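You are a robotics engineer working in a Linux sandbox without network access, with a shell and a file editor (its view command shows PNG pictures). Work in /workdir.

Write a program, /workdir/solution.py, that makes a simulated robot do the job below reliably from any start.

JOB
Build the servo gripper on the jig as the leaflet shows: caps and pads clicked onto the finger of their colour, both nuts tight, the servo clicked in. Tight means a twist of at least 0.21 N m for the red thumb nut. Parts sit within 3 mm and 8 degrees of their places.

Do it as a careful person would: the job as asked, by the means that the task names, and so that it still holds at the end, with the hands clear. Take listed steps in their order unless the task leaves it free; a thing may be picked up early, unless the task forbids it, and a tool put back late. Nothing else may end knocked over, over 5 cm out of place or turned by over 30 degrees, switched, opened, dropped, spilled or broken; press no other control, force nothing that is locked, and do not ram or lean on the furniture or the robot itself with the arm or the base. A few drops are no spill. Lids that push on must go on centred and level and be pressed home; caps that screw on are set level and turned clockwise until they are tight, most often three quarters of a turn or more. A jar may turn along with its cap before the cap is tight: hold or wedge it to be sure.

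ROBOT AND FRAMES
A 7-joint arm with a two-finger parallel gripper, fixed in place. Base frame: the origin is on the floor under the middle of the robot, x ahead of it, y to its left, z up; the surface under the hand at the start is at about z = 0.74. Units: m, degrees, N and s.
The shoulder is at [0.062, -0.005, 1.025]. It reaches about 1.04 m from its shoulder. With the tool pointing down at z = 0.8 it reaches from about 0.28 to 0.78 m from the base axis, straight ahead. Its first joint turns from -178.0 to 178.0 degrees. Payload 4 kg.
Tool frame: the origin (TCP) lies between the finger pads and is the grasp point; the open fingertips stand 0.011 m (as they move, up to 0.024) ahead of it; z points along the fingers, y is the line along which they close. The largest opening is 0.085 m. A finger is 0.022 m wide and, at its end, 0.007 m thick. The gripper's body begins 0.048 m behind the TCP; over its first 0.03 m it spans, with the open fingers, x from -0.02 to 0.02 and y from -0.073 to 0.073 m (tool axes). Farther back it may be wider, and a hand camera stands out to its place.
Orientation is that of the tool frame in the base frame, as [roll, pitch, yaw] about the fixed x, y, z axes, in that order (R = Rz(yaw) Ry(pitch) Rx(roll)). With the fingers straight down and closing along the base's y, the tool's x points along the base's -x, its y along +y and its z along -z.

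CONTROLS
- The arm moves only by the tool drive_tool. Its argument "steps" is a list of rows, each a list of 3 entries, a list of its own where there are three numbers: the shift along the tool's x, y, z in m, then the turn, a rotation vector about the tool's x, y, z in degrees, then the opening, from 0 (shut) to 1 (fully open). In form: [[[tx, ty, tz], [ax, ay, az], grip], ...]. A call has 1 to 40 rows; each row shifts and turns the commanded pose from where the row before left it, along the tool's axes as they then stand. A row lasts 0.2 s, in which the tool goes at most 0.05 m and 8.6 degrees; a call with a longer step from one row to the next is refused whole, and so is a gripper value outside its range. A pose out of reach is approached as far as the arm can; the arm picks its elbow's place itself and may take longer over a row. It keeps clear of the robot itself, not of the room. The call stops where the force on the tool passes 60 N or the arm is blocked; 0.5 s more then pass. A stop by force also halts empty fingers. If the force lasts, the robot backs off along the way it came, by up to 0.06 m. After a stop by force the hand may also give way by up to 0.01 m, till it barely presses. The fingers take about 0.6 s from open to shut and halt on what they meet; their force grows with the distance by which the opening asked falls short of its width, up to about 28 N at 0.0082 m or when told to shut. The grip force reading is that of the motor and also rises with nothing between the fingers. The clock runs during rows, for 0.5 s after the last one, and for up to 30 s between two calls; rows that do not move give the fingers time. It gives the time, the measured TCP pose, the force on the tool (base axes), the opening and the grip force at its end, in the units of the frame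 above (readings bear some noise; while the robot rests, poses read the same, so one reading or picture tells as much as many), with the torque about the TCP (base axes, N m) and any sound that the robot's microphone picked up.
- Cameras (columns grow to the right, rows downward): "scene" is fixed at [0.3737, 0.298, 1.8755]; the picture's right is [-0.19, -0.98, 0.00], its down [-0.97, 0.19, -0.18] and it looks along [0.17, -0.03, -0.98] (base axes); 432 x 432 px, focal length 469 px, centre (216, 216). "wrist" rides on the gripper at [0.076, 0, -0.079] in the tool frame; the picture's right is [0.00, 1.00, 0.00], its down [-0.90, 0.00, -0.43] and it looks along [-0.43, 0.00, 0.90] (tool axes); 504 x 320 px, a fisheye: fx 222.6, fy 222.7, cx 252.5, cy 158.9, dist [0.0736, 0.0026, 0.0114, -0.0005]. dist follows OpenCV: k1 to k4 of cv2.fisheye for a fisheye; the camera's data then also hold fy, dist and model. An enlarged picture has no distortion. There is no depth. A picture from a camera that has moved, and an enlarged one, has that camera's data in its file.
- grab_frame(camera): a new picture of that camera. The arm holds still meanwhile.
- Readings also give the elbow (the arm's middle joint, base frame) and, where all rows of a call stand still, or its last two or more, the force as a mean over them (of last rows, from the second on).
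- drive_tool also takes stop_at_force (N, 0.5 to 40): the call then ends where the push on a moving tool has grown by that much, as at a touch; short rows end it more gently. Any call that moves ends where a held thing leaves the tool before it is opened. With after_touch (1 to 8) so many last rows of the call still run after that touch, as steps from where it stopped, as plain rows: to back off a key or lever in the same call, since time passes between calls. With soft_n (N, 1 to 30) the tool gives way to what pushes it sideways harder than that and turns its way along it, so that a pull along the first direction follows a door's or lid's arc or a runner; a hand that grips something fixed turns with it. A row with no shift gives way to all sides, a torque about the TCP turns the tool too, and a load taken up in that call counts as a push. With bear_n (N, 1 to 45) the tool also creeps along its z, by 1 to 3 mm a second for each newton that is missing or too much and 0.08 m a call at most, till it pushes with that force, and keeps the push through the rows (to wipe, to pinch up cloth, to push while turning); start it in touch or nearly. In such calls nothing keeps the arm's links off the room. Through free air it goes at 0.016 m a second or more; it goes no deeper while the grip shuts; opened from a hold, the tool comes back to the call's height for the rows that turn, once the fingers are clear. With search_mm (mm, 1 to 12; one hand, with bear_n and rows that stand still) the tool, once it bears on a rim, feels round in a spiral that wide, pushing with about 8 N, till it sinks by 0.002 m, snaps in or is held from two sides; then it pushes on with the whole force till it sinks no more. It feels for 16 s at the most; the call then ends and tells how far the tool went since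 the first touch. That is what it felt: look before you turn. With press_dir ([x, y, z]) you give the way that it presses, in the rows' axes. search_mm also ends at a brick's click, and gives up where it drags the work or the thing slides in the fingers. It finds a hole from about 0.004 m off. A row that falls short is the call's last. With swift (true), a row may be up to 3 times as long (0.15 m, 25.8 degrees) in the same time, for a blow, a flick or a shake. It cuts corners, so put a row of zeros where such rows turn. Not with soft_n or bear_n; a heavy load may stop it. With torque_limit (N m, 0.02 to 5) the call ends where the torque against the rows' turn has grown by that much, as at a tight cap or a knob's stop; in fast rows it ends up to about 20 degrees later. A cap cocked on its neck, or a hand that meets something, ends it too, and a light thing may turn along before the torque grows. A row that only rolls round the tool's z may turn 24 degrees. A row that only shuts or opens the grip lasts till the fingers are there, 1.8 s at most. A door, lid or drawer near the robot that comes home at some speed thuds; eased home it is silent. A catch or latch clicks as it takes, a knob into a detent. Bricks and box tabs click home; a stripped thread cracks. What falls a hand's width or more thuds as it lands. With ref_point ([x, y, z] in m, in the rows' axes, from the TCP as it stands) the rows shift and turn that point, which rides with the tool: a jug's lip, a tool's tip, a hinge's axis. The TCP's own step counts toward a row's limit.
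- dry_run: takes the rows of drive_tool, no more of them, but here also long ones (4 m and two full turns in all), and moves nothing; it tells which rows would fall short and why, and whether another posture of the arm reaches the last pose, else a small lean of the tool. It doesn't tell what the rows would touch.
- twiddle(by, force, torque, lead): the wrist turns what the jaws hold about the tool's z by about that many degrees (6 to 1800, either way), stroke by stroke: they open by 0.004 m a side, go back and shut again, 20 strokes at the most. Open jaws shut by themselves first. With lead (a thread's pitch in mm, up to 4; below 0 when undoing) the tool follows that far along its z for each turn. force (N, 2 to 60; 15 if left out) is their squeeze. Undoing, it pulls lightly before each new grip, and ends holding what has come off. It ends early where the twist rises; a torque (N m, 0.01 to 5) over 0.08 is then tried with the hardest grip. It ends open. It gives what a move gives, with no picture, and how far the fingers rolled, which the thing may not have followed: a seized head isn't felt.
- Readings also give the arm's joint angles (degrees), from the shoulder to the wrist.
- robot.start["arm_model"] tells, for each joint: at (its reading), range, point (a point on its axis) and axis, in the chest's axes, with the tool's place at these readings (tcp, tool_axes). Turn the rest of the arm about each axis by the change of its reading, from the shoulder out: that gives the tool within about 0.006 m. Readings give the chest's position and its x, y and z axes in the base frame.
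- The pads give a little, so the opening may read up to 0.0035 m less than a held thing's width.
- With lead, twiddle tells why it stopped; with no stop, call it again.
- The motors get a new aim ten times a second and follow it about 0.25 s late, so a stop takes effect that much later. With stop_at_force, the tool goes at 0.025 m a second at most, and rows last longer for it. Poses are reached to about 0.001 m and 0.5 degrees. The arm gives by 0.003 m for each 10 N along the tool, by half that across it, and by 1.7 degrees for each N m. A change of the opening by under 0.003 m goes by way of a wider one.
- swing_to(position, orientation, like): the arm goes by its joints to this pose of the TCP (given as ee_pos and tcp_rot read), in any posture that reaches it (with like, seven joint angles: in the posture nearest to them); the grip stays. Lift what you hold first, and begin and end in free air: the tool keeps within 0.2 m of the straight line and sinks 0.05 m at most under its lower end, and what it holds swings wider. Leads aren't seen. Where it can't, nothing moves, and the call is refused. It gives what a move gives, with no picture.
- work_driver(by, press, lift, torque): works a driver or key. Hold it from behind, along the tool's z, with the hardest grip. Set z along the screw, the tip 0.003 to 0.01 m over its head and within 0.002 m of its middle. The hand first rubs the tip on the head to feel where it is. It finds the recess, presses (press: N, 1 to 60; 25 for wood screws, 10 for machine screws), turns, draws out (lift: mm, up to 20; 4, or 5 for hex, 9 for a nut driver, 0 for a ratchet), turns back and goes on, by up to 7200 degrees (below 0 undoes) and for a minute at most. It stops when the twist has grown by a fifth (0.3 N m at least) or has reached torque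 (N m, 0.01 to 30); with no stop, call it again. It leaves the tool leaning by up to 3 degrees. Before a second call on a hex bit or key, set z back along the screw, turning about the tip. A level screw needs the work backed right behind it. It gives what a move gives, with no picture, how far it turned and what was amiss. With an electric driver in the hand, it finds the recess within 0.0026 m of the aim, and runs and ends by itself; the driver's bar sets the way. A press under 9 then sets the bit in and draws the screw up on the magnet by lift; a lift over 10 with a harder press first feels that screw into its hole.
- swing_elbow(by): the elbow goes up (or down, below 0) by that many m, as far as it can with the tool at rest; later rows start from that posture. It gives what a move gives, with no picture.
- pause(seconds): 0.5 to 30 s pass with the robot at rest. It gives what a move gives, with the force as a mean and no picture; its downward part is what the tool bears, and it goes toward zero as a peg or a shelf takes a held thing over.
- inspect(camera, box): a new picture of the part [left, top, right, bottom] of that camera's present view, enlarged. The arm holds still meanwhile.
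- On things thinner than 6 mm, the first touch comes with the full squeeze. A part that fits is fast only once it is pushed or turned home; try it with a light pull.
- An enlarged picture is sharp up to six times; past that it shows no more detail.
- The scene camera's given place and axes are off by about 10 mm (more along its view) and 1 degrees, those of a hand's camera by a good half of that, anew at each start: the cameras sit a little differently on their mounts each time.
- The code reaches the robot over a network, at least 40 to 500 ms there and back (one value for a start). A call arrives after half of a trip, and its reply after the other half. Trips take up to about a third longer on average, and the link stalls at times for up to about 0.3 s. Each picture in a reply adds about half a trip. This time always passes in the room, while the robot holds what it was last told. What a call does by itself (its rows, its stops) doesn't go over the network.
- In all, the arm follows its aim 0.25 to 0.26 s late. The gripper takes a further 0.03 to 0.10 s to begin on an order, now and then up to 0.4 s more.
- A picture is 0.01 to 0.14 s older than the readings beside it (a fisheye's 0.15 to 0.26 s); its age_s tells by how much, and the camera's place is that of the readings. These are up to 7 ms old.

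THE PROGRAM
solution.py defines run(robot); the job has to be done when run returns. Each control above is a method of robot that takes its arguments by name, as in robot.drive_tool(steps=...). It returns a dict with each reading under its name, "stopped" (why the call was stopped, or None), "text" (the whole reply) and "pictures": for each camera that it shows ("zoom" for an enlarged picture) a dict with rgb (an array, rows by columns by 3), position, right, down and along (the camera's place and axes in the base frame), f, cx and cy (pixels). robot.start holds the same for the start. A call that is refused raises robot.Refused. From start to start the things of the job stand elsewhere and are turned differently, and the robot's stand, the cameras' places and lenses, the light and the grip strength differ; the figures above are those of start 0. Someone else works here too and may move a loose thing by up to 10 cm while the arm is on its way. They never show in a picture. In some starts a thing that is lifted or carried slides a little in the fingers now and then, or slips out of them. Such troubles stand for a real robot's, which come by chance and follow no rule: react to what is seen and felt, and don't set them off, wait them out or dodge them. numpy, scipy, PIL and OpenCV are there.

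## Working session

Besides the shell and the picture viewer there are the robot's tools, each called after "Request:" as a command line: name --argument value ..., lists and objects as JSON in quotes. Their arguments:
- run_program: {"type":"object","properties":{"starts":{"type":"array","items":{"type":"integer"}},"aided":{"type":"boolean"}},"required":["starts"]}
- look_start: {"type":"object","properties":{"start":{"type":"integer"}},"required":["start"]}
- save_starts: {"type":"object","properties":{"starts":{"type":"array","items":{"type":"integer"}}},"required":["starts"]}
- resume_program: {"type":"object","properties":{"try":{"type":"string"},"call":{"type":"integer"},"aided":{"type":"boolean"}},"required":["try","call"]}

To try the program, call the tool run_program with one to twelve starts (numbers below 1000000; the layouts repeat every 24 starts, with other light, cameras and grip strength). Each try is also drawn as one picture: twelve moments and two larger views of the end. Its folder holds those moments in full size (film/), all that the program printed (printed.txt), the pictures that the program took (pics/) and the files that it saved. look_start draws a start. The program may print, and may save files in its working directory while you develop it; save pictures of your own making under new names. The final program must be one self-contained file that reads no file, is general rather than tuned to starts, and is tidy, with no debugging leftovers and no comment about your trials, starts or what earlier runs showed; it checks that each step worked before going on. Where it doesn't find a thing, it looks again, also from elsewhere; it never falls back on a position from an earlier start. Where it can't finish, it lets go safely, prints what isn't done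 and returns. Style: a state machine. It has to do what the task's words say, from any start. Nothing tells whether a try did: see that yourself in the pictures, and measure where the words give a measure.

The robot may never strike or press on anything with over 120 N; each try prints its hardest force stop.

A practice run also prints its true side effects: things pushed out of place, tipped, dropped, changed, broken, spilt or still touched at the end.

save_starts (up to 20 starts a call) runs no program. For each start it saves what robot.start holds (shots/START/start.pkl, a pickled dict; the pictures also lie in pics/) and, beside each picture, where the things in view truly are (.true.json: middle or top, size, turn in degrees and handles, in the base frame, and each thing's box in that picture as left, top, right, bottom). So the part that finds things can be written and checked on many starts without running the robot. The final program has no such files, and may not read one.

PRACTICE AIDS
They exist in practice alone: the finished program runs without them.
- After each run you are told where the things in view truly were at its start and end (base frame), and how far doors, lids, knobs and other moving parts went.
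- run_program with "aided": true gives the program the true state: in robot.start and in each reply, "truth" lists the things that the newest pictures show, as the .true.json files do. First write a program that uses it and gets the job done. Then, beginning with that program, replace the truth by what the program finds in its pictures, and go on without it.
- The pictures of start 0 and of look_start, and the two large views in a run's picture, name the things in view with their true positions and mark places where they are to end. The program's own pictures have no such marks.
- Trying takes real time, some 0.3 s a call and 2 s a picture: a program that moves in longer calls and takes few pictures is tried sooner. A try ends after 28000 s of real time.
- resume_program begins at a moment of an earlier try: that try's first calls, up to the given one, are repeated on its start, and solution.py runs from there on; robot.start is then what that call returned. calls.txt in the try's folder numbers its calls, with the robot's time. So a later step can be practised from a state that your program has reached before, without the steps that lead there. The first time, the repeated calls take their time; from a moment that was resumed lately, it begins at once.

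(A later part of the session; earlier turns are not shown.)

```bash
cd /workdir && cat dev/nut2.py dev/trace.py dev/ed.py && cat src/h_plan.py
```

```text
arm=B.arm;st={'p':None,'a':0}
def centre(dz=0): arm.move(raised(B.planner.tool_at(flat(*B.place[:3,3]),B.grasp.hold,tool_yaw(arm.aim)+90),dz),3,0)
def ang():
    v=B.camera.look(carry(B.place,NUT.corners(5)));p0=B.place if st['p'] is None else st['p']
    p,s=locate(v,NUT,p0,1.8)
    if st['p'] is not None: st['a']-=wrap(yaw_of(p)-yaw_of(p0),30)
    st['p']=flat(*B.place[:3,3],yaw_of(p));return st['a']
def free():
    arm.grip(40);arm.rest();return '%.1f'%ang()
def back(to=60): arm.roll(30*round((arm.joints[6]-to)/30) or 30)
def tighten():
    centre();o=[free()];arm.grip(0);F=robot.pause(seconds=0.5)['grasp_force']
    for i in range(3): arm.roll(-9);arm.rest();ang()
    for i in range(20):
        arm.roll(3);T=np.mean([robot.pause(seconds=0.5)['torque'][2] for _ in range(3)]);o.append('%.0f:%.0f'%(ang(),100*T))
    say('    F',F,' '.join(o),'open',free());o=[]
    for i in range(4):
        back(20);centre();r=arm.call('twiddle',by=150,force=15,torque=0.3,lead=1);arm.opening=arm.gap;o.append(free()+('R' if r['stopped'] else ''))
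    say('    twiddle',*o);o=[]
    for i in range(2):
        back(120);centre();arm.grip(0);arm.roll(230);o.append(free())
    say('    fast',*o);o=[]
    for i in range(2):
        back(120);centre(-5);arm.grip(0);arm.roll(230);o.append(free())
    say('    deep fast',*o);o=[]
    for i in range(3):
        back(120);centre()
        rows=[[[0,0,0],[0,0,7],g] for _ in range(8) for g in (0.45,0,0)]
        arm.call('drive_tool',steps=rows);o.append(free())
    say('    hammer',*o)
    return B.release
B.tighten=tighten


# ======== development only: logging and resuming ========
import pickle,time,os,re,sys,traceback
OPT=dict(stop=None,resume=None)
exec(open('/workdir/dev/opt.py').read())
def _fmt(p,n=2): return ' '.join(f'{x:.{n}f}' for x in p)
def _six(a,b):
    d=inverse(a)@b;return _fmt(np.r_[d[:3,3],turn_of(d)],1)
def run(robot):
    t0=time.time();log=[];ctx=dict(state='',n=0,pics=0);det=open('detail.txt','w',buffering=1);pend=[]
    def say(*a,quiet=False):
        flush()
        if not quiet: print(*a)
        print(*a,file=det)
    def flush():
        while pend:
            line,pose=pend.pop(0);print(line.replace('@AIM',_six(B.arm.aim,pose)),file=det)
    st=robot.start
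    if OPT['resume']:
        d=os.path.dirname(OPT['resume'])
        st=dict(pickle.load(open(d+'/start.pkl','rb')))
        first_pose=dict(st);st.update({k:v for k,v in robot.pause(seconds=0.5).items() if k!='pictures'});ctx['n']=OPT.get('call',0)+1
    pickle.dump(first_pose if OPT['resume'] else st,open('start.pkl','wb'))
    class R:
        start=st;Refused=robot.Refused
        def __getattr__(s,n):
            f=getattr(robot,n)
            def call(**k):
                flush();ctx['n']+=1
                try: o=f(**k)
                except robot.Refused as e: say('   REFUSED',n,e);raise
                if n=='inspect':
                    ctx['pics']+=1
                    log.append(dict(pic=o['pictures']['zoom'],pose=B.arm.pose,gap=B.arm.gap,tag=ctx['state'],step=20-len(B.todo),grip=getattr(B,'grip',None),place=getattr(B,'place',None),n=ctx['n'],truth=o.get('truth')))
                else:
                    ctx['clock']=o.get('clock')
                    extra=' / '.join(l for l in o['text'].split('\n') if not re.match(r'(clock|ee_pos|tcp_rot|ft_force|torque|finger_gap|grasp_force|joint angles|elbow|chest|mean force|joints allow|truth|stops so far|hardest)',l) and l.strip())
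                    extra=re.sub(r"stopped in row (\d+): the force on the tool changed by as much as was asked; the commanded pose now lies on the row's line, as far along as the tool got",r'STOP\1',extra)[:OPT.get('chars',300)]
                    pose=frame(1000*np.array(o['ee_pos']),Rotation.from_euler('xyz',o['tcp_rot'],degrees=True).as_matrix())
                    ref=B.seat if hasattr(B,'seat') and ctx['state'] in ('insert','screw','tighten','press','click','release','feel_round') else B.grasp.pose if ctx['state']=='pick' else None
                    rel=f"rel[{_six(ref,pose)}]" if ref is not None else f"at[{_fmt(pose[:3,3],0)}]"
                    line=f"   #{ctx['n']} {o['clock']:.0f}s {n.replace('drive_tool','d%d'%len(k.get('steps',[])))} F[{_fmt(o['ft_force'],1)}] Tz {o['torque'][2]:.2f} g{o['finger_gap']*1e3:.1f} {rel} aim[@AIM] q7 {o['joint angles'][6]:.0f} {extra}"
                    pend.append((line,pose))
                    if extra and not re.fullmatch(r'(STOP\d+)? ?/? ?(heard: snap)?( / STOP\d+)?',extra) and not re.search('torque grew by|rose to the torque|it sank and bears',extra): print(line.replace(' aim[@AIM]',''))
                return o
            return call
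    B=Builder(R());G=globals()
    def spy(name,show):
        if name not in G: return
        f=G[name]
        def g(*a,**k):
            o=f(*a,**k);say('   ',name,f'pic{len(log)-1}',show(o,*a),quiet=True);return o
        G[name]=g
    spy('held_pose',lambda o,v,k,g,*r:f'share {o[1]:.2f} mid-shift(tool) {_fmt(carry(o[0],k.middle)-carry(g,k.middle))} turn {_fmt(turn_of(o[0]@inverse(g)))} gap {v.gap:.1f}')
    spy('settle',lambda o,v,t:f'share {o[1]:.2f} score {t.score:.2f} at {_fmt(carry(inverse(B.frames["jig"]),carry(o[0],t.kind.middle))[:2])} moved {apart(o[0],t.pose):.1f}')
    fits=[];looks=[]
    _fin=Fall.finds
    def fin(s,count):
        o=_fin(s,count);k=s.kind;J=lambda p:_fmt(carry(inverse(B.frames["jig"]),p),0)
        if count==1:
            t=o[0];fits.append(dict(kind=k.name,spot=B.examined[-1],pics=list(range(len(log)-len(s.sights),len(log))),pose=t.pose,score=t.score,snap=snap(),tried=list(B.tried)))
            seen.append(f'<{t.score:.2f} {angle_between(t.pose[:3,2],UP):.0f}d z{t.pose[2,3]-740:.0f}>')
            say(f'    fit{len(fits)-1} pic{len(log)-1} {k.name} score {t.score:.2f} tilt {angle_between(t.pose[:3,2],UP):.0f} at {J(t.core)} spot {J(B.examined[-1])}',quiet=True)
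        else:
            looks.append(dict(kind=k.name,pic=len(log)-1,snap=snap(),last=B.last_seen));say(f'    suspects pic{len(log)-1}',[J(t.core)+f' s{t.score:.2f}' for t in o],quiet=True)
        return o
    Fall.finds=fin
    _loc=G['locate']
    def loc(v,k,p,*a,**kw):
        o=_loc(v,k,p,*a,**kw)
        if ctx['state'] in ('check','finish'): say(f'    locate {k.name} pic{len(log)-1} share {o[1]:.2f} off {_six(p,o[0])}',quiet=True)
        return o
    G['locate']=loc
    def snap():
        return dict(frames=B.frames,error=B.camera.error,mount=B.camera.mount,done=20-len(B.todo),palette=B.palette.__dict__,
            bench={k:(v.copy() if k=='clutter' else v) for k,v in B.bench.__dict__.items() if k in ('places','board','edge','clutter','jig')},
            loose=[(t.kind.name,t.pose,t.score) for t in B.bench.loose],built=[(t.kind.name,t.pose,t.score) for t in B.bench.built],aim=B.arm.aim,opening=B.arm.opening,lens=B.camera.lens,model=B.model.__dict__)
    if OPT['resume']:
        S=pickle.load(open(OPT['resume'],'rb'));K={k.name:k for k in KINDS}
        B.frames=S['frames'];B.camera.error=S['error'];B.camera.mount=S['mount'];B.camera.lens=S['lens'];B.todo=list(LEAFLET)[S['done']:]
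        B.palette=Palette.__new__(Palette);B.palette.__dict__.update(S['palette']);B.model.__dict__.update(S['model'])
        b=B.bench=Bench.__new__(Bench);b.__dict__.update(S['bench']);b.palette=B.palette;b.plate=Thing(JIG,raised(b.jig,-JIG_HEIGHT))
        b.loose=[Thing(K[n],p,s) for n,p,s in S['loose']];b.built=[Thing(K[n],p,s) for n,p,s in S['built']]
        B.planner=Planner(B.model,b);B.arm.aim=S['aim'];B.arm.opening=S['opening']
    def dump():
        pickle.dump(dict(log=log,fits=fits,looks=looks,error=B.camera.error,mount=B.camera.mount,jig=B.frames.get('jig'),palette=B.palette.__dict__ if hasattr(B,'palette') else None),open('log.pkl','wb'))
    seen=[]
    def wrapstate(name):
        f=getattr(B,name)
        def g():
            flush();ctx['state']=name;done=20-len(B.todo)
            if name=='choose' and ctx.get('saved')!=done:
                ctx['saved']=done;pickle.dump(snap(),open(f'snap{done}.pkl','wb'))
                if seen: print('   ',' '.join(seen));seen.clear()
                say(f"== {done} {B.todo[0].kind.name if B.todo else 'end'} call {ctx['n']} clock {ctx.get('clock')} real {time.time()-t0:.0f} q {B.arm.joints.round()}",quiet=True)
                seen.append(f"{done} {B.todo[0].kind.name if B.todo else 'end'} @{ctx['n']}:")
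                if OPT['stop'] is not None and done>=OPT['stop']: return None
            if name=='pick': gr=B.grasp;say(f"  pick builds={gr.builds} cost {gr.cost:.1f} lean {tilt_of(gr.pose):.0f} twist {B.model.twist(gr.pose):.0f} open {gr.opening:.0f} hold {np.round(gr.hold.point)}",quiet=True)
            else: say('  '+name,quiet=True)
            if name not in QUIET: seen.append(name+(f'({B.trouble})' if name in ('recover','give_up') else ''))
            return f()
        setattr(B,name,g)
    if OPT.get('stress'):
        rng=np.random.default_rng(int(abs(st['ee_pos'][0]*1e5))+OPT.get('seed',0));normal=B.carry_over;quit=B.give_up
        G['MOST_ATTEMPTS']=10
        def carry_over():
            if ctx.get('dropped')==len(B.todo): return normal()
            ctx['dropped']=len(B.todo);kind=B.step.kind
            if rng.random()>OPT['stress']*(0.5 if kind.radius>30 else 1): return normal()
            cost,B.place,play=B.planner.seat(kind,B.grasp.hold,B.grip,B.target)
            poses=B.planner.way(B.arm,raised(B.place@inverse(B.grip),B.step.lead+ABOVE_PINS),(kind,B.grip))
            n=int(rng.integers(0,len(poses)-1));pose=poses[n];tilt=rng.uniform(-28,50) if kind.radius<30 and rng.random()<OPT.get('tilt',0.6) else 0
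            tip=flat(0,0,20);goal=raised(pose@tip@frame(rotation=turn(0,tilt,0))@inverse(tip),12 if tilt else 0)
            if B.planner.lift_needed(B.bench.terrain(2),goal,hand_points(30))>0 or B.planner.strain(goal,0)==np.inf: goal,tilt=pose,0
            B.travel(goal,(kind,B.grip));B.arm.loaded=False;B.arm.opening=min(85,B.arm.gap+20)
            d=poses[min(n+2,len(poses)-1)][:3,3]-pose[:3,3];B.arm.move(flat(d[0],d[1],max(d[2],0))@goal,30,0)
            say(f'    FORCED DROP at {_fmt(carry(inverse(B.frames["jig"]),carry(goal@B.grip,kind.middle)),0)} tilt {tilt:.0f}',quiet=True)
            raise Dropped('forced')
        def give_up():
            if B.arm.loaded or B.bench is None or B.step.kind is PALM or B.step.kind in FINGERS.values(): return quit()
            B.frames.setdefault(B.step.kind.name,B.target);B.todo.pop(0);B.begin_step();return B.choose
        B.carry_over,B.give_up=carry_over,give_up
        _bs=B.begin_step
        _lost=B.lost
        def lost():
            o=_lost();j=carry(inverse(B.frames['jig']),B.last_seen)[:2];B.unsearched=sorted(B.unsearched,key=lambda s:np.linalg.norm(s-j))[:4];return o
        B.lost=lost
    if OPT.get('only'): B.todo=[LEAFLET[i] for i in OPT['only']]
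    if OPT.get('hook'): exec(open(OPT['hook']).read(),dict(G,B=B,robot=robot,say=say))
    QUIET=('choose','carry_over','align','release','check','click','look_round','examine','approach','pick','tighten')
    for name in STATES:
        if hasattr(B,name): wrapstate(name)
    if OPT['resume']: B.find_jig=B.choose
    try: B.run()
    except Exception: traceback.print_exc(file=sys.stdout)
    finally:
        flush();dump();print('   ',' '.join(seen))
        say(f"END done {20-len(B.todo)} calls {ctx['n']} pics {ctx['pics']} real {time.time()-t0:.0f}")
def sub(path,*pairs):
    s=open(path).read()
    for a,b in pairs:
        assert s.count(a)==1,(path,a,s.count(a))
        s=s.replace(a,b)
    open(path,'w').write(s)
def cut(path,start,end,new):
    s=open(path).read();a=s.index(start);b=s.index(end,a) if end else len(s)
    open(path,'w').write(s[:a]+new+s[b:])


# ---------------------------------------------------------------- planning grasps and ways

HOVER, HAND_LENGTH = 75.0, 400.0
LEANS = (-28, -15, 0, 15, 30, 42, 52)
PINCH_DEPTHS = (8, 5, 3.5, 2.3, 1, 0, -1.5, -2.5, -3.5, -4.7)
MOST_BANK, MOST_TWIST = 32, 165


def near(points, pose, reach):
    return points[np.linalg.norm(points[:, :2] - pose[:2, 3], axis=1) < reach]


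def hand_boxes(width, inner):
    """The hand, by halves, as boxes open to the back: least and greatest x, least and greatest |y|, front z."""
    half, tip = width / 2, tip_depth(width)
    return [(-11, 11, inner, half + 7.3, tip + 0.3), (-8, 8, inner, half + 13.5, tip - 6.5),
            (-11, 11, inner, half + 15, tip - 16), (-11, 11, inner, half + 24, tip - 24),
            (-20, 20, 0, half + 38, tip - 35), (-38, 38, 0, 74, -42), (30, 110, 0, 40, -52), (-80, 80, 0, 80, -130)]


@lru_cache
def hand_points(width):
    """Points all over the hand, in the tool's frame."""
    def spread(low, high):
        return np.linspace(low, high, 2 + int((high - low) / 22))

    half = np.vstack([lattice(spread(back, front), spread(within, without), np.arange(low, -HAND_LENGTH, -35))
                      for back, front, within, without, low in hand_boxes(width, width / 2)])
    return np.vstack([half, half * (1, -1, 1)])


def room(pose, width, points, inner=None):
    """How much room the hand has sideways at this pose and on its way in: by the fingertips, and elsewhere."""
    x, y, z = carry(inverse(pose), points).T
    y, gaps = np.abs(y), []
    for back, front, within, without, low in hand_boxes(width, width / 2 if inner is None else inner):
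        level = (z < low) & (z > -HAND_LENGTH) & (y > within - 1)
        aside = np.maximum([np.maximum(back - x[level], x[level] - front), y[level] - without], 0)
        gaps.append(np.linalg.norm(aside, axis=0).min(initial=50))
    return min(gaps[:2]), min(gaps[2:])


def staleness(pose, tried):
    """A cost for a grasp that is like those that have failed."""
    return 6 * sum(np.abs(pose - other)[:3].dot((10, 10, 10, 1)).sum() < 8 for other in tried)


def righting(grip):
    """The lean and the bank of the tool that bring a part, held at grip, nearest to upright; and the tilt left."""
    x, y, z = grip[:3, 2]
    lean = np.clip(heading((-z, x)), LEANS[0], LEANS[-1]) if abs(y) < 0.9 else 0
    bank = np.clip(np.degrees(np.arcsin(np.clip(y, -1, 1))), -MOST_BANK, MOST_BANK)
    return lean, bank, angle_between(pointing_down(0, lean, bank) @ grip[:3, 2], UP)


def set_down(kind, hold, grip):
    """The tool's pose that sets a held part nearest to upright on the origin, and how far the part falls from there."""
    tool = frame(rotation=pointing_down(0, *righting(grip)[:2]))
    body = carry(tool @ grip, kind.skin[:1500, :3])
    lowest = min(body[:, 2].min(), carry(tool, hand_points(hold.width))[:, 2].min() + 0.5)
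    return flat(*-body.mean(0)[:2], -lowest) @ tool, body[:, 2].min() - lowest


def pinches(kind, pose):
    """The holds on a part in any attitude: hold, middle of the gripped faces and the line to close along."""
    ends = [Hold((0, 0), 0, kind.height, 0, 4, middle=kind.height / 2)] if kind.radius < 30 or kind is LINK else []
    for hold in kind.holds + ends:
        if hold in ends:
            lines = [pose[:3, 2]]
        elif hold.across is not None:
            lines = [pose[:3, :2] @ direction(hold.across)]
        else:
            level = heading(pose[2, :2]) + 90
            lines = [pose[:3, :2] @ direction(level + angle) for angle in range(0, 180, 20)]
        for line in lines:
            if abs(line[2]) < 0.75:
                yield from ((hold, carry(pose, (*hold.point, hold.middle)), way * line) for way in (1, -1))
    if kind.radius < 20:
        anyhow = Hold((0, 0), None, min(kind.holds[0].width, kind.height + 2), 0, 40)
        yield from ((anyhow, carry(pose, kind.core), line) for line in at_height(circle((0, 0), 1), 0))


def pinch_poses(kind, part):
    """The tool poses for all holds on a part in any attitude: cost, hold, the tool's pose and the part's."""
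    for hold, middle, line in pinches(kind, part):
        slope = np.degrees(np.arcsin(line[2]))
        banks = np.unique(np.clip([0, round(slope)], -MOST_BANK, MOST_BANK))
        for bank, lean in lattice(banks, LEANS if hold.cost < 40 else 0):
            tool = frame(middle, pointing_down(heading(line) + 90, lean, bank))
            cost = righting(inverse(tool) @ part)[2] / 3 + abs(slope - bank) / 3 + (abs(lean) + abs(bank)) / 12
            for depth, shift in lattice(PINCH_DEPTHS, (0, -3, 3, -6, 6, -9, 9)):
                pose = tool @ flat(shift, 0, depth - tip_depth(hold.width - 2))
                yield cost + hold.cost / 2 + max(0, 6 - depth) ** 2 / 5 + shift ** 2 / 24, hold, pose, part


@dataclass
class Grasp:
    """A tool pose, the grip that the part has then and the opening to come in with. builds: it can be fitted so."""
    hold: Hold
    pose: np.ndarray
    grip: np.ndarray
    opening: float
    cost: float
    builds: bool

    @property
    def hover(self):
        return self.pose @ flat(0, 0, -HOVER)


class Planner:
    """Chooses grasps, places to put a part down and ways through the air."""

    def __init__(self, model, bench):
        self.model, self.bench = model, bench

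    def strain(self, pose, lift=HOVER):
        """A cost for how awkward a pose is for the arm; infinite out of reach, or if the wrist leans off the table."""
        twist, hover = abs(self.model.twist(pose)), pose @ flat(0, 0, -lift)
        if twist > MOST_TWIST or not (self.model.in_span(pose) and self.model.in_span(hover)):
            return np.inf
        wrist = carry(hover, [(0, 0, -self.model.hand_length)])
        if tilt_of(pose) > 10 and self.model.radius(wrist[0]) > 400 and not self.bench.on_table(wrist, 40):
            return np.inf
        inward = max(0, twist - 100) * max(0, 420 - self.model.radius(pose[:3, 3])) / 1500
        return twist / 60 + max(0, twist - 150) / 10 + inward

    @staticmethod
    def tool_at(pose, hold, across, lean=0.0):
        """The tool's pose for a hold on a part at this pose."""
        rotation = pointing_down(yaw_of(pose) + across - 90, lean)
        tip = carry(pose, (*hold.point, hold.height + 11 * np.sin(np.radians(lean))))
        return frame(tip - rotation[:, 2] * tip_depth(hold.width - 2), rotation)

    @staticmethod
    def directions(hold):
        if hold.across is None:
            return np.arange(0, 360, 15.0)
        return hold.across + np.array([0, 180])

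    def crowding(self, pose, width, low, tall, inner=None):
        """The play that the open fingers can have on each side, and a cost for how tight the place is."""
        tips, body = room(pose, width, low, inner)
        play = min(5.0, tips / 2)
        if play < 1.2 or body < 1:
            return play, np.inf
        doubt = 8 if room(pose, width, tall)[1] < 5 else 0
        return play, 1.5 * (5 - play) + max(0, 15 - body) / 2 + doubt

    def surroundings(self, pose, but=None):
        return [near(self.bench.obstacles(but, height), pose, 480) for height in (LOW_CLUTTER, TALL_CLUTTER)]

    def seat(self, kind, hold, grip, target, around=None):
        """How to set a part, held at grip in the tool, on its target: cost, the part's pose and the fingers' play."""
        around = around or self.surroundings(target)
        options = []
        for yaw in np.arange(0, 360, 15.0 if kind.period == 0 else kind.period):
            place = target @ flat(0, 0, 0, yaw)
            tool = place @ inverse(grip)
            cost = self.strain(tool)
            play, tight = self.crowding(tool, hold.width, *around) if cost < np.inf else (0, 0)
            options.append((cost + tight, place, play))
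        return min(options, key=lambda option: option[0])

    def grasp(self, thing, target, tried=()):
        """The best grasp for fitting the part; failing that, one to fetch it to a better place."""
        kind, around, there = thing.kind, self.surroundings(thing.pose, thing), self.surroundings(target)
        options = []
        for hold in kind.holds:
            for across in self.directions(hold) if hold.builds else ():
                pose = self.tool_at(thing.pose, hold, across)
                option = self.rate(hold, pose, thing.pose, hold.width, around, tried, True)
                if option.cost < np.inf and hold.across is not None:
                    option.cost += self.seat(kind, hold, option.grip, target, there)[0]
                options.append(option)
        if min(option.cost for option in options) > 18:
            options += [option for hold in kind.holds for option in self.fetches(thing, hold, around, tried)]
        best = min(options, key=lambda option: option.cost)
        return best if best.cost < np.inf else self.rescue(thing, tried)

    def rate(self, hold, pose, part, width, around, tried, builds):
        cost, play = hold.cost + self.strain(pose), 0
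        if cost < np.inf:
            play, tight = self.crowding(pose, width, *around, inner=hold.width / 2)
            cost += tight + staleness(pose, tried)
        return Grasp(hold, pose, inverse(pose) @ part, width + 2 * play, cost, builds)

    def fetches(self, thing, hold, around, tried):
        """Grasps that lean to reach farther. A bar may be taken askew: it turns as the fingers shut."""
        skews = (0, -15, 15, -30, 30, -45, 45, -60, 60) if hold.across is not None and hold.builds else (0,)
        for skew in skews:
            width = hold.width / np.cos(np.radians(skew)) + 22 * abs(np.tan(np.radians(skew)))
            turned = thing.pose @ flat(*hold.point, 0, skew) @ inverse(flat(*hold.point, 0))
            struck = (thing.kind.top(carry(inverse(turned), around[0])) > 0).any()
            if skew and (struck or width > FULL_OPENING - 6):
                continue
            for across in self.directions(hold) + skew:
                poses = (self.tool_at(thing.pose, hold, across, lean) for lean in (0, 12, 22, 32, 42, 52))
                pose = next((pose for pose in poses if self.strain(pose) < np.inf), None)
                if pose is not None:
                    option = self.rate(hold, pose, turned, width, around, tried, False)
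                    option.cost += 18 + tilt_of(pose) / 5 + abs(skew) / 4
                    yield option

    def rescue(self, thing, tried):
        """The grasp on a fallen or hemmed-in part that lets it be put down nearest to upright, or None."""
        body = carry(thing.pose, thing.kind.skin[:1500, :3])
        low, tall = self.surroundings(thing.pose, thing)
        low, best = np.vstack([low, body]), Grasp(None, None, None, 0, np.inf, False)
        close = near(low, frame(thing.core), thing.kind.radius + 30)
        options = [option for part in thing.kind.alike(thing.pose) for option in pinch_poses(thing.kind, part)]
        for cost, hold, pose, part in sorted(options, key=lambda option: option[0]):
            if cost >= best.cost:
                break
            x, y, z = carry(inverse(pose), body).T
            between = y[(np.abs(x) < 12) & (z < tip_depth(hold.width))]
            lowest = carry(pose, hand_points(hold.width - 2))[:, 2].min()
            if len(between) == 0 or lowest < max(body[:, 2].min(), TABLE_Z) + 0.3:
                continue
            pose = pose @ flat(0, (between.max() + between.min()) / 2, 0)
            width = max(np.ptp(between), hold.width)
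            inner, grip = width / 2 + 1.1, inverse(pose) @ part
            if width + 3 > FULL_OPENING or room(pose, width + 3, close, inner)[0] < 0.8:
                continue
            tight, opening = min((20 / np.clip(room(pose, width + 2 * play, close, inner)[0], 0.01, play) + 5 / play,
                                  width + 2 * play) for play in (6, 4, 2.5, 1.5))
            cost += self.strain(pose) + staleness(pose, tried) + (width - hold.width) / 3 + tight
            if cost < best.cost and opening < FULL_OPENING and min(room(pose, opening, low, inner)) > 0.7:
                cost += set_down(thing.kind, hold, grip)[1] + 15 * (room(pose, opening, tall)[1] < 5)
                best = min(best, Grasp(hold, pose, grip, opening, cost, False), key=lambda grasp: grasp.cost)
        return best if best.hold else None

    def parking(self, kind, hold, grip, start, target):
        """The tool's pose at which a part, held at grip, rests on a free and handy place of the table."""
        bench, options = self.bench, []
        obstacles = cKDTree(bench.obstacles()[:, :2])
        spots = carry(bench.plate.pose, at_height(lattice(np.arange(-450, 451, 15), np.arange(-180, 260, 15)), 0))
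        radii, ways = (np.linalg.norm(spots[:, :2] - point[:2], axis=1) for point in (self.model.shoulder, start[:, 3]))
        spots = spots[(radii > 380) & (radii < 660) & (ways > 35) & (obstacles.query(spots[:, :2])[0] > 20)]
        resting = set_down(kind, hold, grip)[0]
        shadow = carry(resting @ grip, kind.skin[:, :3])[:, :2].astype(np.float32)
        outline = at_height(rim(cv2.convexHull(shadow)[:, 0], 8), 0)
        for spot in spots:
            for twist in (0, -40, 40, -80, 80):
                place = flat(*spot, self.model.azimuth(spot) + twist)
                space = obstacles.query(carry(place, outline)[:, :2])[0].min()
                if space > 12:
                    way = apart(place, start) + apart(place, bench.jig)
                    options.append((max(0, 35 - space) / 2 + way / 60 + abs(twist) / 80, place))
        best = (np.inf, None)
        for cost, place in sorted(options, key=lambda option: option[0]):
            if cost >= best[0]:
                break
            tool = place @ resting
            cost += self.strain(tool) + self.awkwardness(kind, tool @ grip, target)
            if cost < best[0] and bench.on_table(carry(place, outline), 20):
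                cost += self.crowding(tool, hold.width + 10, *self.surroundings(tool), inner=0)[1]
                best = min(best, (cost, tool), key=lambda option: option[0])
        if best[1] is None:
            raise Trouble(f"there is no free place for the {kind.name}")
        return best[1]

    def awkwardness(self, kind, pose, target):
        """A cost for a part that would lie turned so far from its target that the wrist can't make up for it."""
        if kind.period < 360 or tilt_of(pose) > 20:
            return 0
        hold = kind.holds[0]
        return min(20, *(sum(self.strain(self.tool_at(place, hold, across)) for place in (pose, target))
                         for across in self.directions(hold)))

    def viewpoints(self, camera, spot, distance):
        """Up to three poses from which the camera sees a spot from different sides."""
        terrain, hand, options = self.bench.terrain(2), hand_points(FULL_OPENING), []
        for twist, lean, extra in lattice((0, -90, 90), (0, 15, 30, 45), (0, 60)):
            for slant, side in ((30, 0), (-5, 0), (0, -27), (0, 27), (18, -27), (18, 27)):
                pose = camera.pose_to_see(spot, distance + extra, self.model.azimuth(spot) + twist, lean, slant, side)
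                ray = (carry(pose, camera.mount[:3, 3]) - spot) / (distance + extra)
                cost = self.strain(pose, 20) + lean / 20 + extra / 20 + abs(angle_between(ray, UP) - 27) / 5
                if cost < np.inf and self.lift_needed(terrain, pose, hand) < -5:
                    options.append((cost, ray, pose))
        chosen = []
        while options and len(chosen) < 3:
            costs = [cost - min([50] + [angle_between(ray, other[1]) for other in chosen]) / 4
                     for cost, ray, _ in options]
            chosen.append(options.pop(int(np.argmin(costs))))
        return [pose for _, _, pose in chosen]

    def lift_needed(self, terrain, pose, points):
        """How much higher the tool has to be for points that ride with it to pass over the terrain."""
        points = carry(pose, points)
        return (terrain[self.bench.indices(points)] + 8 - points[:, 2]).max()

    def way(self, arm, goal, load=None):
        """Poses that lead to the goal round the arm's base and over what is in the way. load: a part and its grip."""
        points = hand_points(arm.opening if load is None else arm.gap)
        if load:
            points = np.vstack([points, carry(load[1], load[0].skin[:600, :3])])
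        options = []
        for reach in (2, 1):
            terrain = self.bench.terrain(reach)
            for pull in (0, 90, 180):
                poses = [arm.aim] + self.bowed(arm.aim, arm.line(arm.aim, goal, 30, 7, ease=2), pull)
                needed = ndimage.maximum_filter1d([max(0, self.lift_needed(terrain, p, points)) for p in poses], 3)
                rows = np.arange(len(poses))
                lifts = (needed - 12 * np.abs(rows - rows[:, None])).max(1)
                poses = [raised(pose, lift) for pose, lift in zip(poses, lifts)]
                astray = sum(not self.model.in_span(pose) for pose in poses)
                options.append((pull + lifts.max() - 80 * reach + 300 * astray, poses))
        return min(options, key=lambda option: option[0])[1]

    def bowed(self, start, poses, pull):
        """Bends a straight way so that it keeps its distance from the arm's base, less pull in the middle."""
        axis = self.model.shoulder[:2]
        ends = [pose[:2, 3] - axis for pose in (start, poses[-1])]
        length = np.linalg.norm(ends[1] - ends[0])
        if length < 60:
            return poses
        bent = []
        for pose in poses:
            share = np.linalg.norm(pose[:2, 3] - start[:2, 3]) / length
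            radius = self.model.radius(pose[:3, 3]) - min(pull, length / 3) * np.sin(np.pi * share)
            least = min(330, (1 - share) * np.linalg.norm(ends[0]) + share * np.linalg.norm(ends[1]))
            place = axis + max(radius, least) * direction(self.model.azimuth(pose[:3, 3]))
            bent.append(frame((*place, pose[2, 3]), pose[:3, :3]))
        return bent
```

```bash
cd /workdir && ls runs | tail -30 && for s in 76 74; do echo == $s; cat runs/025_start$s/printed.txt | cut -c1-220 | head -60; done
```

```text
021_start51
021_start52
021_start53
021_start54
021_start55
022_start48
022_start49
022_start50
022_start51
022_start55
022_start56
022_start57
022_start58
023_start50
023_start55
023_start57
023_start74
023_start75
023_start76
023_start79
023_start83
024_start50
024_start74
024_start76
025_start50
025_start55
025_start72
025_start73
025_start74
025_start76
== 76
    find_jig calibrate survey
    15 palm @37: insert
    16 spacer @59: insert
    17 spacer @81: park lost <1.00 0d z-0> insert
    18 cover @124: lost <1.52 0d z-0> insert
    F 21.4 0.0 -23:2 -21:1 -18:-0 -14:2 -12:3 -8:4 -6:4 -2:4 0:3 3:3 6:4 8:8 11:8 13:11 15:12 17:11 17:11 17:7 17:9 17:7 open 17.5
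    twiddle 18.6 19.3 20.0 20.6
    fast 20.9 21.1
    deep fast 25.6 27.6
    hammer 28.4 28.9 28.7
    19 thumb nut @169: insert screw
The gripper is built.
    20 end @346: finish
END done 20 calls 347 pics 74 real 1033
== 74
    find_jig calibrate survey
    15 palm @37: insert
    16 spacer @60: insert
    17 spacer @81: park insert
    18 cover @114: insert
    F 32.4 0.0 -24:-1 -21:0 -18:1 -15:3 -12:0 -9:3 -6:3 -3:6 -0:3 3:0 5:6 7:7 10:9 13:12 15:11 17:11 20:15 22:19 24:18 26:21 open 26.5
    twiddle 26.5R 26.4R 26.8R 26.8R
    fast 27.6 28.5
    deep fast 37.5 40.8
    hammer 41.2 40.7 40.7
    19 thumb nut @136: insert screw
The gripper is built.
    20 end @313: finish
END done 20 calls 314 pics 65 real 817
```

```bash
cd /workdir && for s in 50 55 72 73; do echo == $s; cat runs/025_start$s/printed.txt | cut -c1-220 | grep -E "F |twiddle|fast|hammer"; done; ls runs/025_start76 runs/025_start76/film; grep -n "Tz" runs/025_start74/detail.txt | sed -n '/#2[6-9][0-9]\|#30[0-9]/p' | cut -c1-200 | head -60
```

```text
== 50
    F 21.8 0.0 -25:3 -22:2 -18:3 -15:5 -12:3 -10:0 -7:3 -4:4 -1:7 1:3 4:7 6:10 9:10 11:8 13:14 16:15 17:15 18:11 18:13 18:11 open 18.3
    twiddle 18.7R 20.1 20.9 21.1R
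    fast 22.3 23.9
    deep fast 24.5 22.1
    hammer 22.5 22.5 22.5
== 55
    F 22.1 0.0 -24:-0 -21:0 -18:4 -15:3 -12:5 -9:2 -6:4 -3:7 -0:5 2:6 5:7 7:7 10:10 12:11 14:15 17:16 19:16 19:13 20:13 20:12 open 20.1
    twiddle 21.1R 22.7 22.9R 23.9
    fast 24.9 25.9
    deep fast 24.9 36.6
    hammer 36.2 35.6 35.8
== 72
    F 36.2 0.0 -24:-1 -21:2 -18:3 -15:2 -12:2 -9:3 -6:4 -3:3 -0:5 3:6 6:8 9:9 12:8 15:13 18:11 20:16 23:15 25:17 27:19 30:20 open 29.7
    twiddle 32.0R 36.2R 36.0R 36.0R
    fast 37.9 39.5
    deep fast 40.0 49.5
    hammer 49.5 49.0 49.4
== 73
    F 31.8 0.0 -24:2 -21:3 -18:3 -15:2 -12:3 -9:3 -6:4 -3:-2 0:4 3:7 5:6 8:9 11:4 13:13 15:13 17:12 19:12 20:10 20:11 20:12 open 20.3
    twiddle 20.5R 21.3R 23.0R 23.7R
    fast 24.9 25.8
    deep fast 13.7 8.0
    hammer 8.0 7.6 7.4
runs/025_start76:
calls.txt
detail.txt
film
film.png
log.pkl
pics
printed.txt
snap15.pkl
snap16.pkl
snap17.pkl
snap18.pkl
snap19.pkl
snap20.pkl
solution.py
start.pkl

runs/025_start76/film:
00_0s.png
01_25s.png
02_48s.png
03_111s.png
04_139s.png
05_176s.png
06_235s.png
07_295s.png
08_371s.png
09_524s.png
10_648s.png
11_765s.png
272:   #260 505s d1 F[0.3 -0.6 -0.1] Tz -0.03 g40.3 rel[-0.9 0.4 -0.6 -0.0 -0.5 -33.3] aim[0.0 0.0 0.0 0.0 0.0 0.0] q7 11 
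273:   #261 506s pause F[0.3 -1.0 -0.4] Tz 0.00 g40.3 rel[-0.9 0.4 -0.6 -0.0 -0.5 -33.3] aim[0.0 0.0 0.0 0.0 0.0 0.0] q7 11 
275:   #263 509s d6 F[-0.7 -0.3 -1.1] Tz 0.01 g40.3 rel[-0.1 0.6 -1.0 0.4 -0.2 -153.5] aim[-0.8 0.2 -0.4 -0.1 -0.1 -0.2] q7 127 
276:   #264 510s d1 F[0.3 1.0 0.1] Tz -0.02 g40.3 rel[0.8 -0.0 0.1 0.9 0.0 -153.3] aim[-1.0 0.4 -0.1 0.0 0.1 -0.0] q7 127 
277:   #265 511s d1 F[0.2 -0.3 -0.8] Tz -0.01 g27.6 rel[0.7 0.4 -0.1 1.0 -0.1 -153.3] aim[-1.1 -0.1 -0.3 0.1 0.1 -0.0] q7 127 
278:   #266 515s d10 F[-1.4 -1.5 1.1] Tz 0.11 g27.3 rel[-0.9 -0.3 -0.5 -0.3 -0.6 76.6] aim[-0.4 0.6 -0.7 -0.1 0.0 -0.1] q7 -34 
279:   #267 516s d1 F[-0.8 -0.2 -0.3] Tz -0.04 g40.0 rel[-0.0 0.2 0.2 -0.3 -0.6 76.6] aim[0.4 -0.1 0.0 -0.1 0.0 -0.1] q7 -34 
280:   #268 517s pause F[-0.2 0.4 1.4] Tz 0.01 g40.0 rel[-0.1 0.3 0.2 -0.3 -0.6 76.6] aim[0.5 -0.0 0.0 -0.1 0.0 -0.1] q7 -34 
281:   #270 520s d7 F[-0.5 0.5 -0.9] Tz 0.01 g40.4 rel[0.1 1.1 0.2 0.6 -0.4 -73.7] aim[-1.1 0.7 0.0 0.1 0.1 -0.4] q7 54 
282:   #271 520s d1 F[0.0 1.0 0.3] Tz 0.01 g39.8 rel[-0.3 0.2 1.1 0.8 -0.5 -73.4] aim[-0.4 0.0 0.9 0.3 0.1 -0.1] q7 53 
283:   #272 521s d1 F[-0.8 -0.7 -0.8] Tz 0.01 g27.1 rel[-0.6 0.2 0.8 0.9 -0.6 -73.4] aim[-0.4 -0.2 0.6 0.4 0.1 -0.1] q7 53 
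284:   #273 525s d10 F[1.9 0.3 0.3] Tz 0.22 g28.0 rel[0.5 0.5 0.4 -0.4 -0.3 156.5] aim[-0.5 -0.9 0.2 0.1 -0.2 -0.2] q7 -112 
285:   #274 526s d1 F[0.1 -0.1 -0.7] Tz -0.03 g40.2 rel[0.0 -0.1 0.7 -0.5 -0.4 156.5] aim[-0.3 -0.1 0.5 -0.0 -0.2 -0.2] q7 -112 
286:   #275 527s pause F[-0.1 0.1 -0.1] Tz -0.02 g40.2 rel[0.1 -0.1 0.6 -0.4 -0.3 156.4] aim[-0.3 -0.2 0.4 0.1 -0.2 -0.3] q7 -112 
288:   #277 531s d11 F[0.8 1.2 -0.8] Tz -0.01 g40.2 rel[0.7 0.5 0.3 0.7 -0.3 -83.6] aim[-0.5 1.0 0.1 0.1 0.2 -0.3] q7 63 
289:   #278 532s d2 F[1.0 0.0 0.1] Tz 0.02 g40.2 rel[0.2 0.3 5.8 0.8 -0.4 -83.3] aim[-0.4 0.6 0.6 0.2 0.1 -0.0] q7 63 
290:   #279 533s d1 F[-0.7 -2.0 0.9] Tz -0.03 g28.0 rel[-0.7 0.4 5.7 1.0 -0.6 -83.3] aim[-0.6 -0.4 0.5 0.5 0.1 -0.0] q7 63 
291:   #280 537s d10 F[-0.2 -0.1 0.1] Tz 0.10 g27.2 rel[0.3 0.1 4.9 -0.4 -0.5 146.5] aim[-0.3 -0.6 -0.3 -0.0 -0.2 -0.2] q7 -101 
292:   #281 538s d1 F[-0.2 0.0 0.3] Tz 0.04 g39.9 rel[0.4 0.2 5.0 -0.5 -0.4 146.5] aim[-0.4 -0.6 -0.2 -0.0 -0.1 -0.2] q7 -101 
293:   #282 539s pause F[0.3 0.8 -0.4] Tz 0.00 g39.9 rel[0.3 0.2 5.1 -0.5 -0.4 146.5] aim[-0.3 -0.7 -0.1 -0.0 -0.1 -0.2] q7 -101 
294:   #284 543s d10 F[-0.3 0.1 -0.4] Tz 0.01 g39.9 rel[-0.1 0.9 5.4 0.3 -0.4 -63.4] aim[-0.9 0.7 0.2 -0.1 0.0 -0.1] q7 44 
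295:   #285 544s d1 F[0.4 -0.4 0.1] Tz 0.00 g39.9 rel[-0.2 0.5 5.2 0.3 -0.5 -63.3] aim[-0.5 0.3 0.0 -0.1 -0.1 -0.0] q7 44 
296:   #286 545s d1 F[-1.1 -0.3 0.3] Tz -0.05 g27.5 rel[-0.5 0.4 5.1 0.4 -0.5 -63.3] aim[-0.5 0.0 -0.1 -0.0 -0.1 -0.0] q7 44 
297:   #287 548s d10 F[2.6 1.1 1.1] Tz 0.17 g28.1 rel[0.8 0.4 5.1 -0.9 -0.1 166.5] aim[-1.0 -0.8 -0.1 0.1 0.1 -0.2] q7 -121 
298:   #288 549s d1 F[0.2 0.3 -0.6] Tz -0.01 g40.6 rel[0.3 -0.3 5.2 -0.9 -0.1 166.5] aim[-0.7 0.1 0.0 0.1 0.1 -0.2] q7 -121 
299:   #289 550s pause F[-0.7 0.5 -0.8] Tz 0.02 g40.6 rel[0.3 -0.3 5.3 -0.9 -0.1 166.5] aim[-0.6 -0.0 0.1 0.1 0.1 -0.2] q7 -121 
301:   #291 555s d11 F[0.3 -0.3 -0.2] Tz 0.02 g40.6 rel[-0.2 0.6 4.7 0.5 -0.4 -73.4] aim[-0.6 0.3 -0.5 0.0 -0.0 -0.1] q7 54 
302:   #292 556s d2 F[-0.4 0.3 0.5] Tz -0.02 g40.6 rel[-0.1 0.2 0.4 0.4 -0.5 -73.2] aim[-0.2 0.2 0.2 0.0 -0.1 0.1] q7 54 
303:   #293 561s d24 F[-1.8 -3.1 1.8] Tz 0.25 g27.2 rel[-0.8 1.2 0.4 -0.7 -0.7 94.2] aim[0.0 0.0 0.0 0.0 0.0 0.0] q7 -95 
304:   #294 562s d1 F[-0.6 -0.1 -0.6] Tz 0.01 g40.5 rel[-0.2 0.8 0.2 -0.1 -0.8 94.7] aim[-0.5 -0.5 -0.2 0.3 -0.4 0.5] q7 -95 
305:   #295 563s pause F[-0.1 0.3 -0.1] Tz -0.02 g40.5 rel[-0.2 0.8 0.1 -0.1 -0.8 94.7] aim[-0.5 -0.5 -0.3 0.3 -0.4 0.5] q7 -95 
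306:   #297 567s d10 F[-0.4 -0.1 0.1] Tz 0.00 g40.5 rel[0.4 0.8 -0.7 0.5 -0.0 -115.5] aim[-0.1 1.2 -1.1 -0.5 -0.1 0.3] q7 93 
307:   #298 568s d1 F[0.0 -0.1 0.2] Tz 0.04 g40.5 rel[0.3 -1.0 -0.3 0.6 -0.1 -115.3] aim[0.5 0.9 -0.5 -0.1 -0.0 0.5] q7 92 
308:   #299 574s d24 F[0.0 -3.1 -0.2] Tz 0.14 g28.0 rel[-0.8 0.2 0.1 -0.1 -0.6 52.6] aim[0.0 0.0 0.0 0.0 0.0 0.0] q7 -62 
309:   #300 574s d1 F[-0.5 0.4 0.8] Tz -0.01 g40.3 rel[-0.1 -1.0 -0.0 0.3 -0.4 52.6] aim[-0.6 -1.2 -0.1 0.5 0.0 0.0] q7 -62 
310:   #301 576s pause F[-0.9 0.3 -0.5] Tz -0.01 g40.3 rel[-0.0 -0.9 0.3 0.3 -0.4 52.6] aim[-0.5 -1.3 0.2 0.5 0.0 0.0] q7 -62 
311:   #303 579s d8 F[-0.6 -0.1 0.0] Tz -0.01 g40.3 rel[-0.0 -1.5 0.3 0.4 0.2 -127.5] aim[0.9 1.6 0.2 -0.4 -0.1 -0.1] q7 104 
312:   #304 580s d1 F[-0.5 0.2 0.6] Tz 0.00 g40.3 rel[0.6 -2.2 0.2 0.3 0.1 -127.3] aim[1.2 2.0 0.0 -0.3 -0.2 0.1] q7 103 
313:   #305 585s d24 F[0.0 -5.2 0.5] Tz 0.34 g27.7 rel[0.3 1.1 0.8 -0.0 -0.4 40.3] aim[0.0 0.0 0.0 0.0 0.0 0.0] q7 -52 
314:   #306 587s d1 F[0.9 -0.2 0.0] Tz -0.01 g40.5 rel[0.3 1.1 0.8 -0.0 -0.4 40.3] aim[0.0 0.0 0.0 0.0 0.0 0.0] q7 -52 
315:   #307 588s pause F[-0.5 -0.5 -0.3] Tz 0.00 g40.5 rel[0.3 1.1 0.8 -0.0 -0.4 40.3] aim[0.0 0.0 0.0 0.0 0.0 0.0] q7 -52 
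318:   #309 589s d1 F[-0.2 0.4 -0.6] Tz 0.03 g40.5 rel[0.3 1.1 0.8 -0.0 -0.4 40.3] aim[0.0 0.0 0.0 0.0 0.0 0.0] q7 -52 
```

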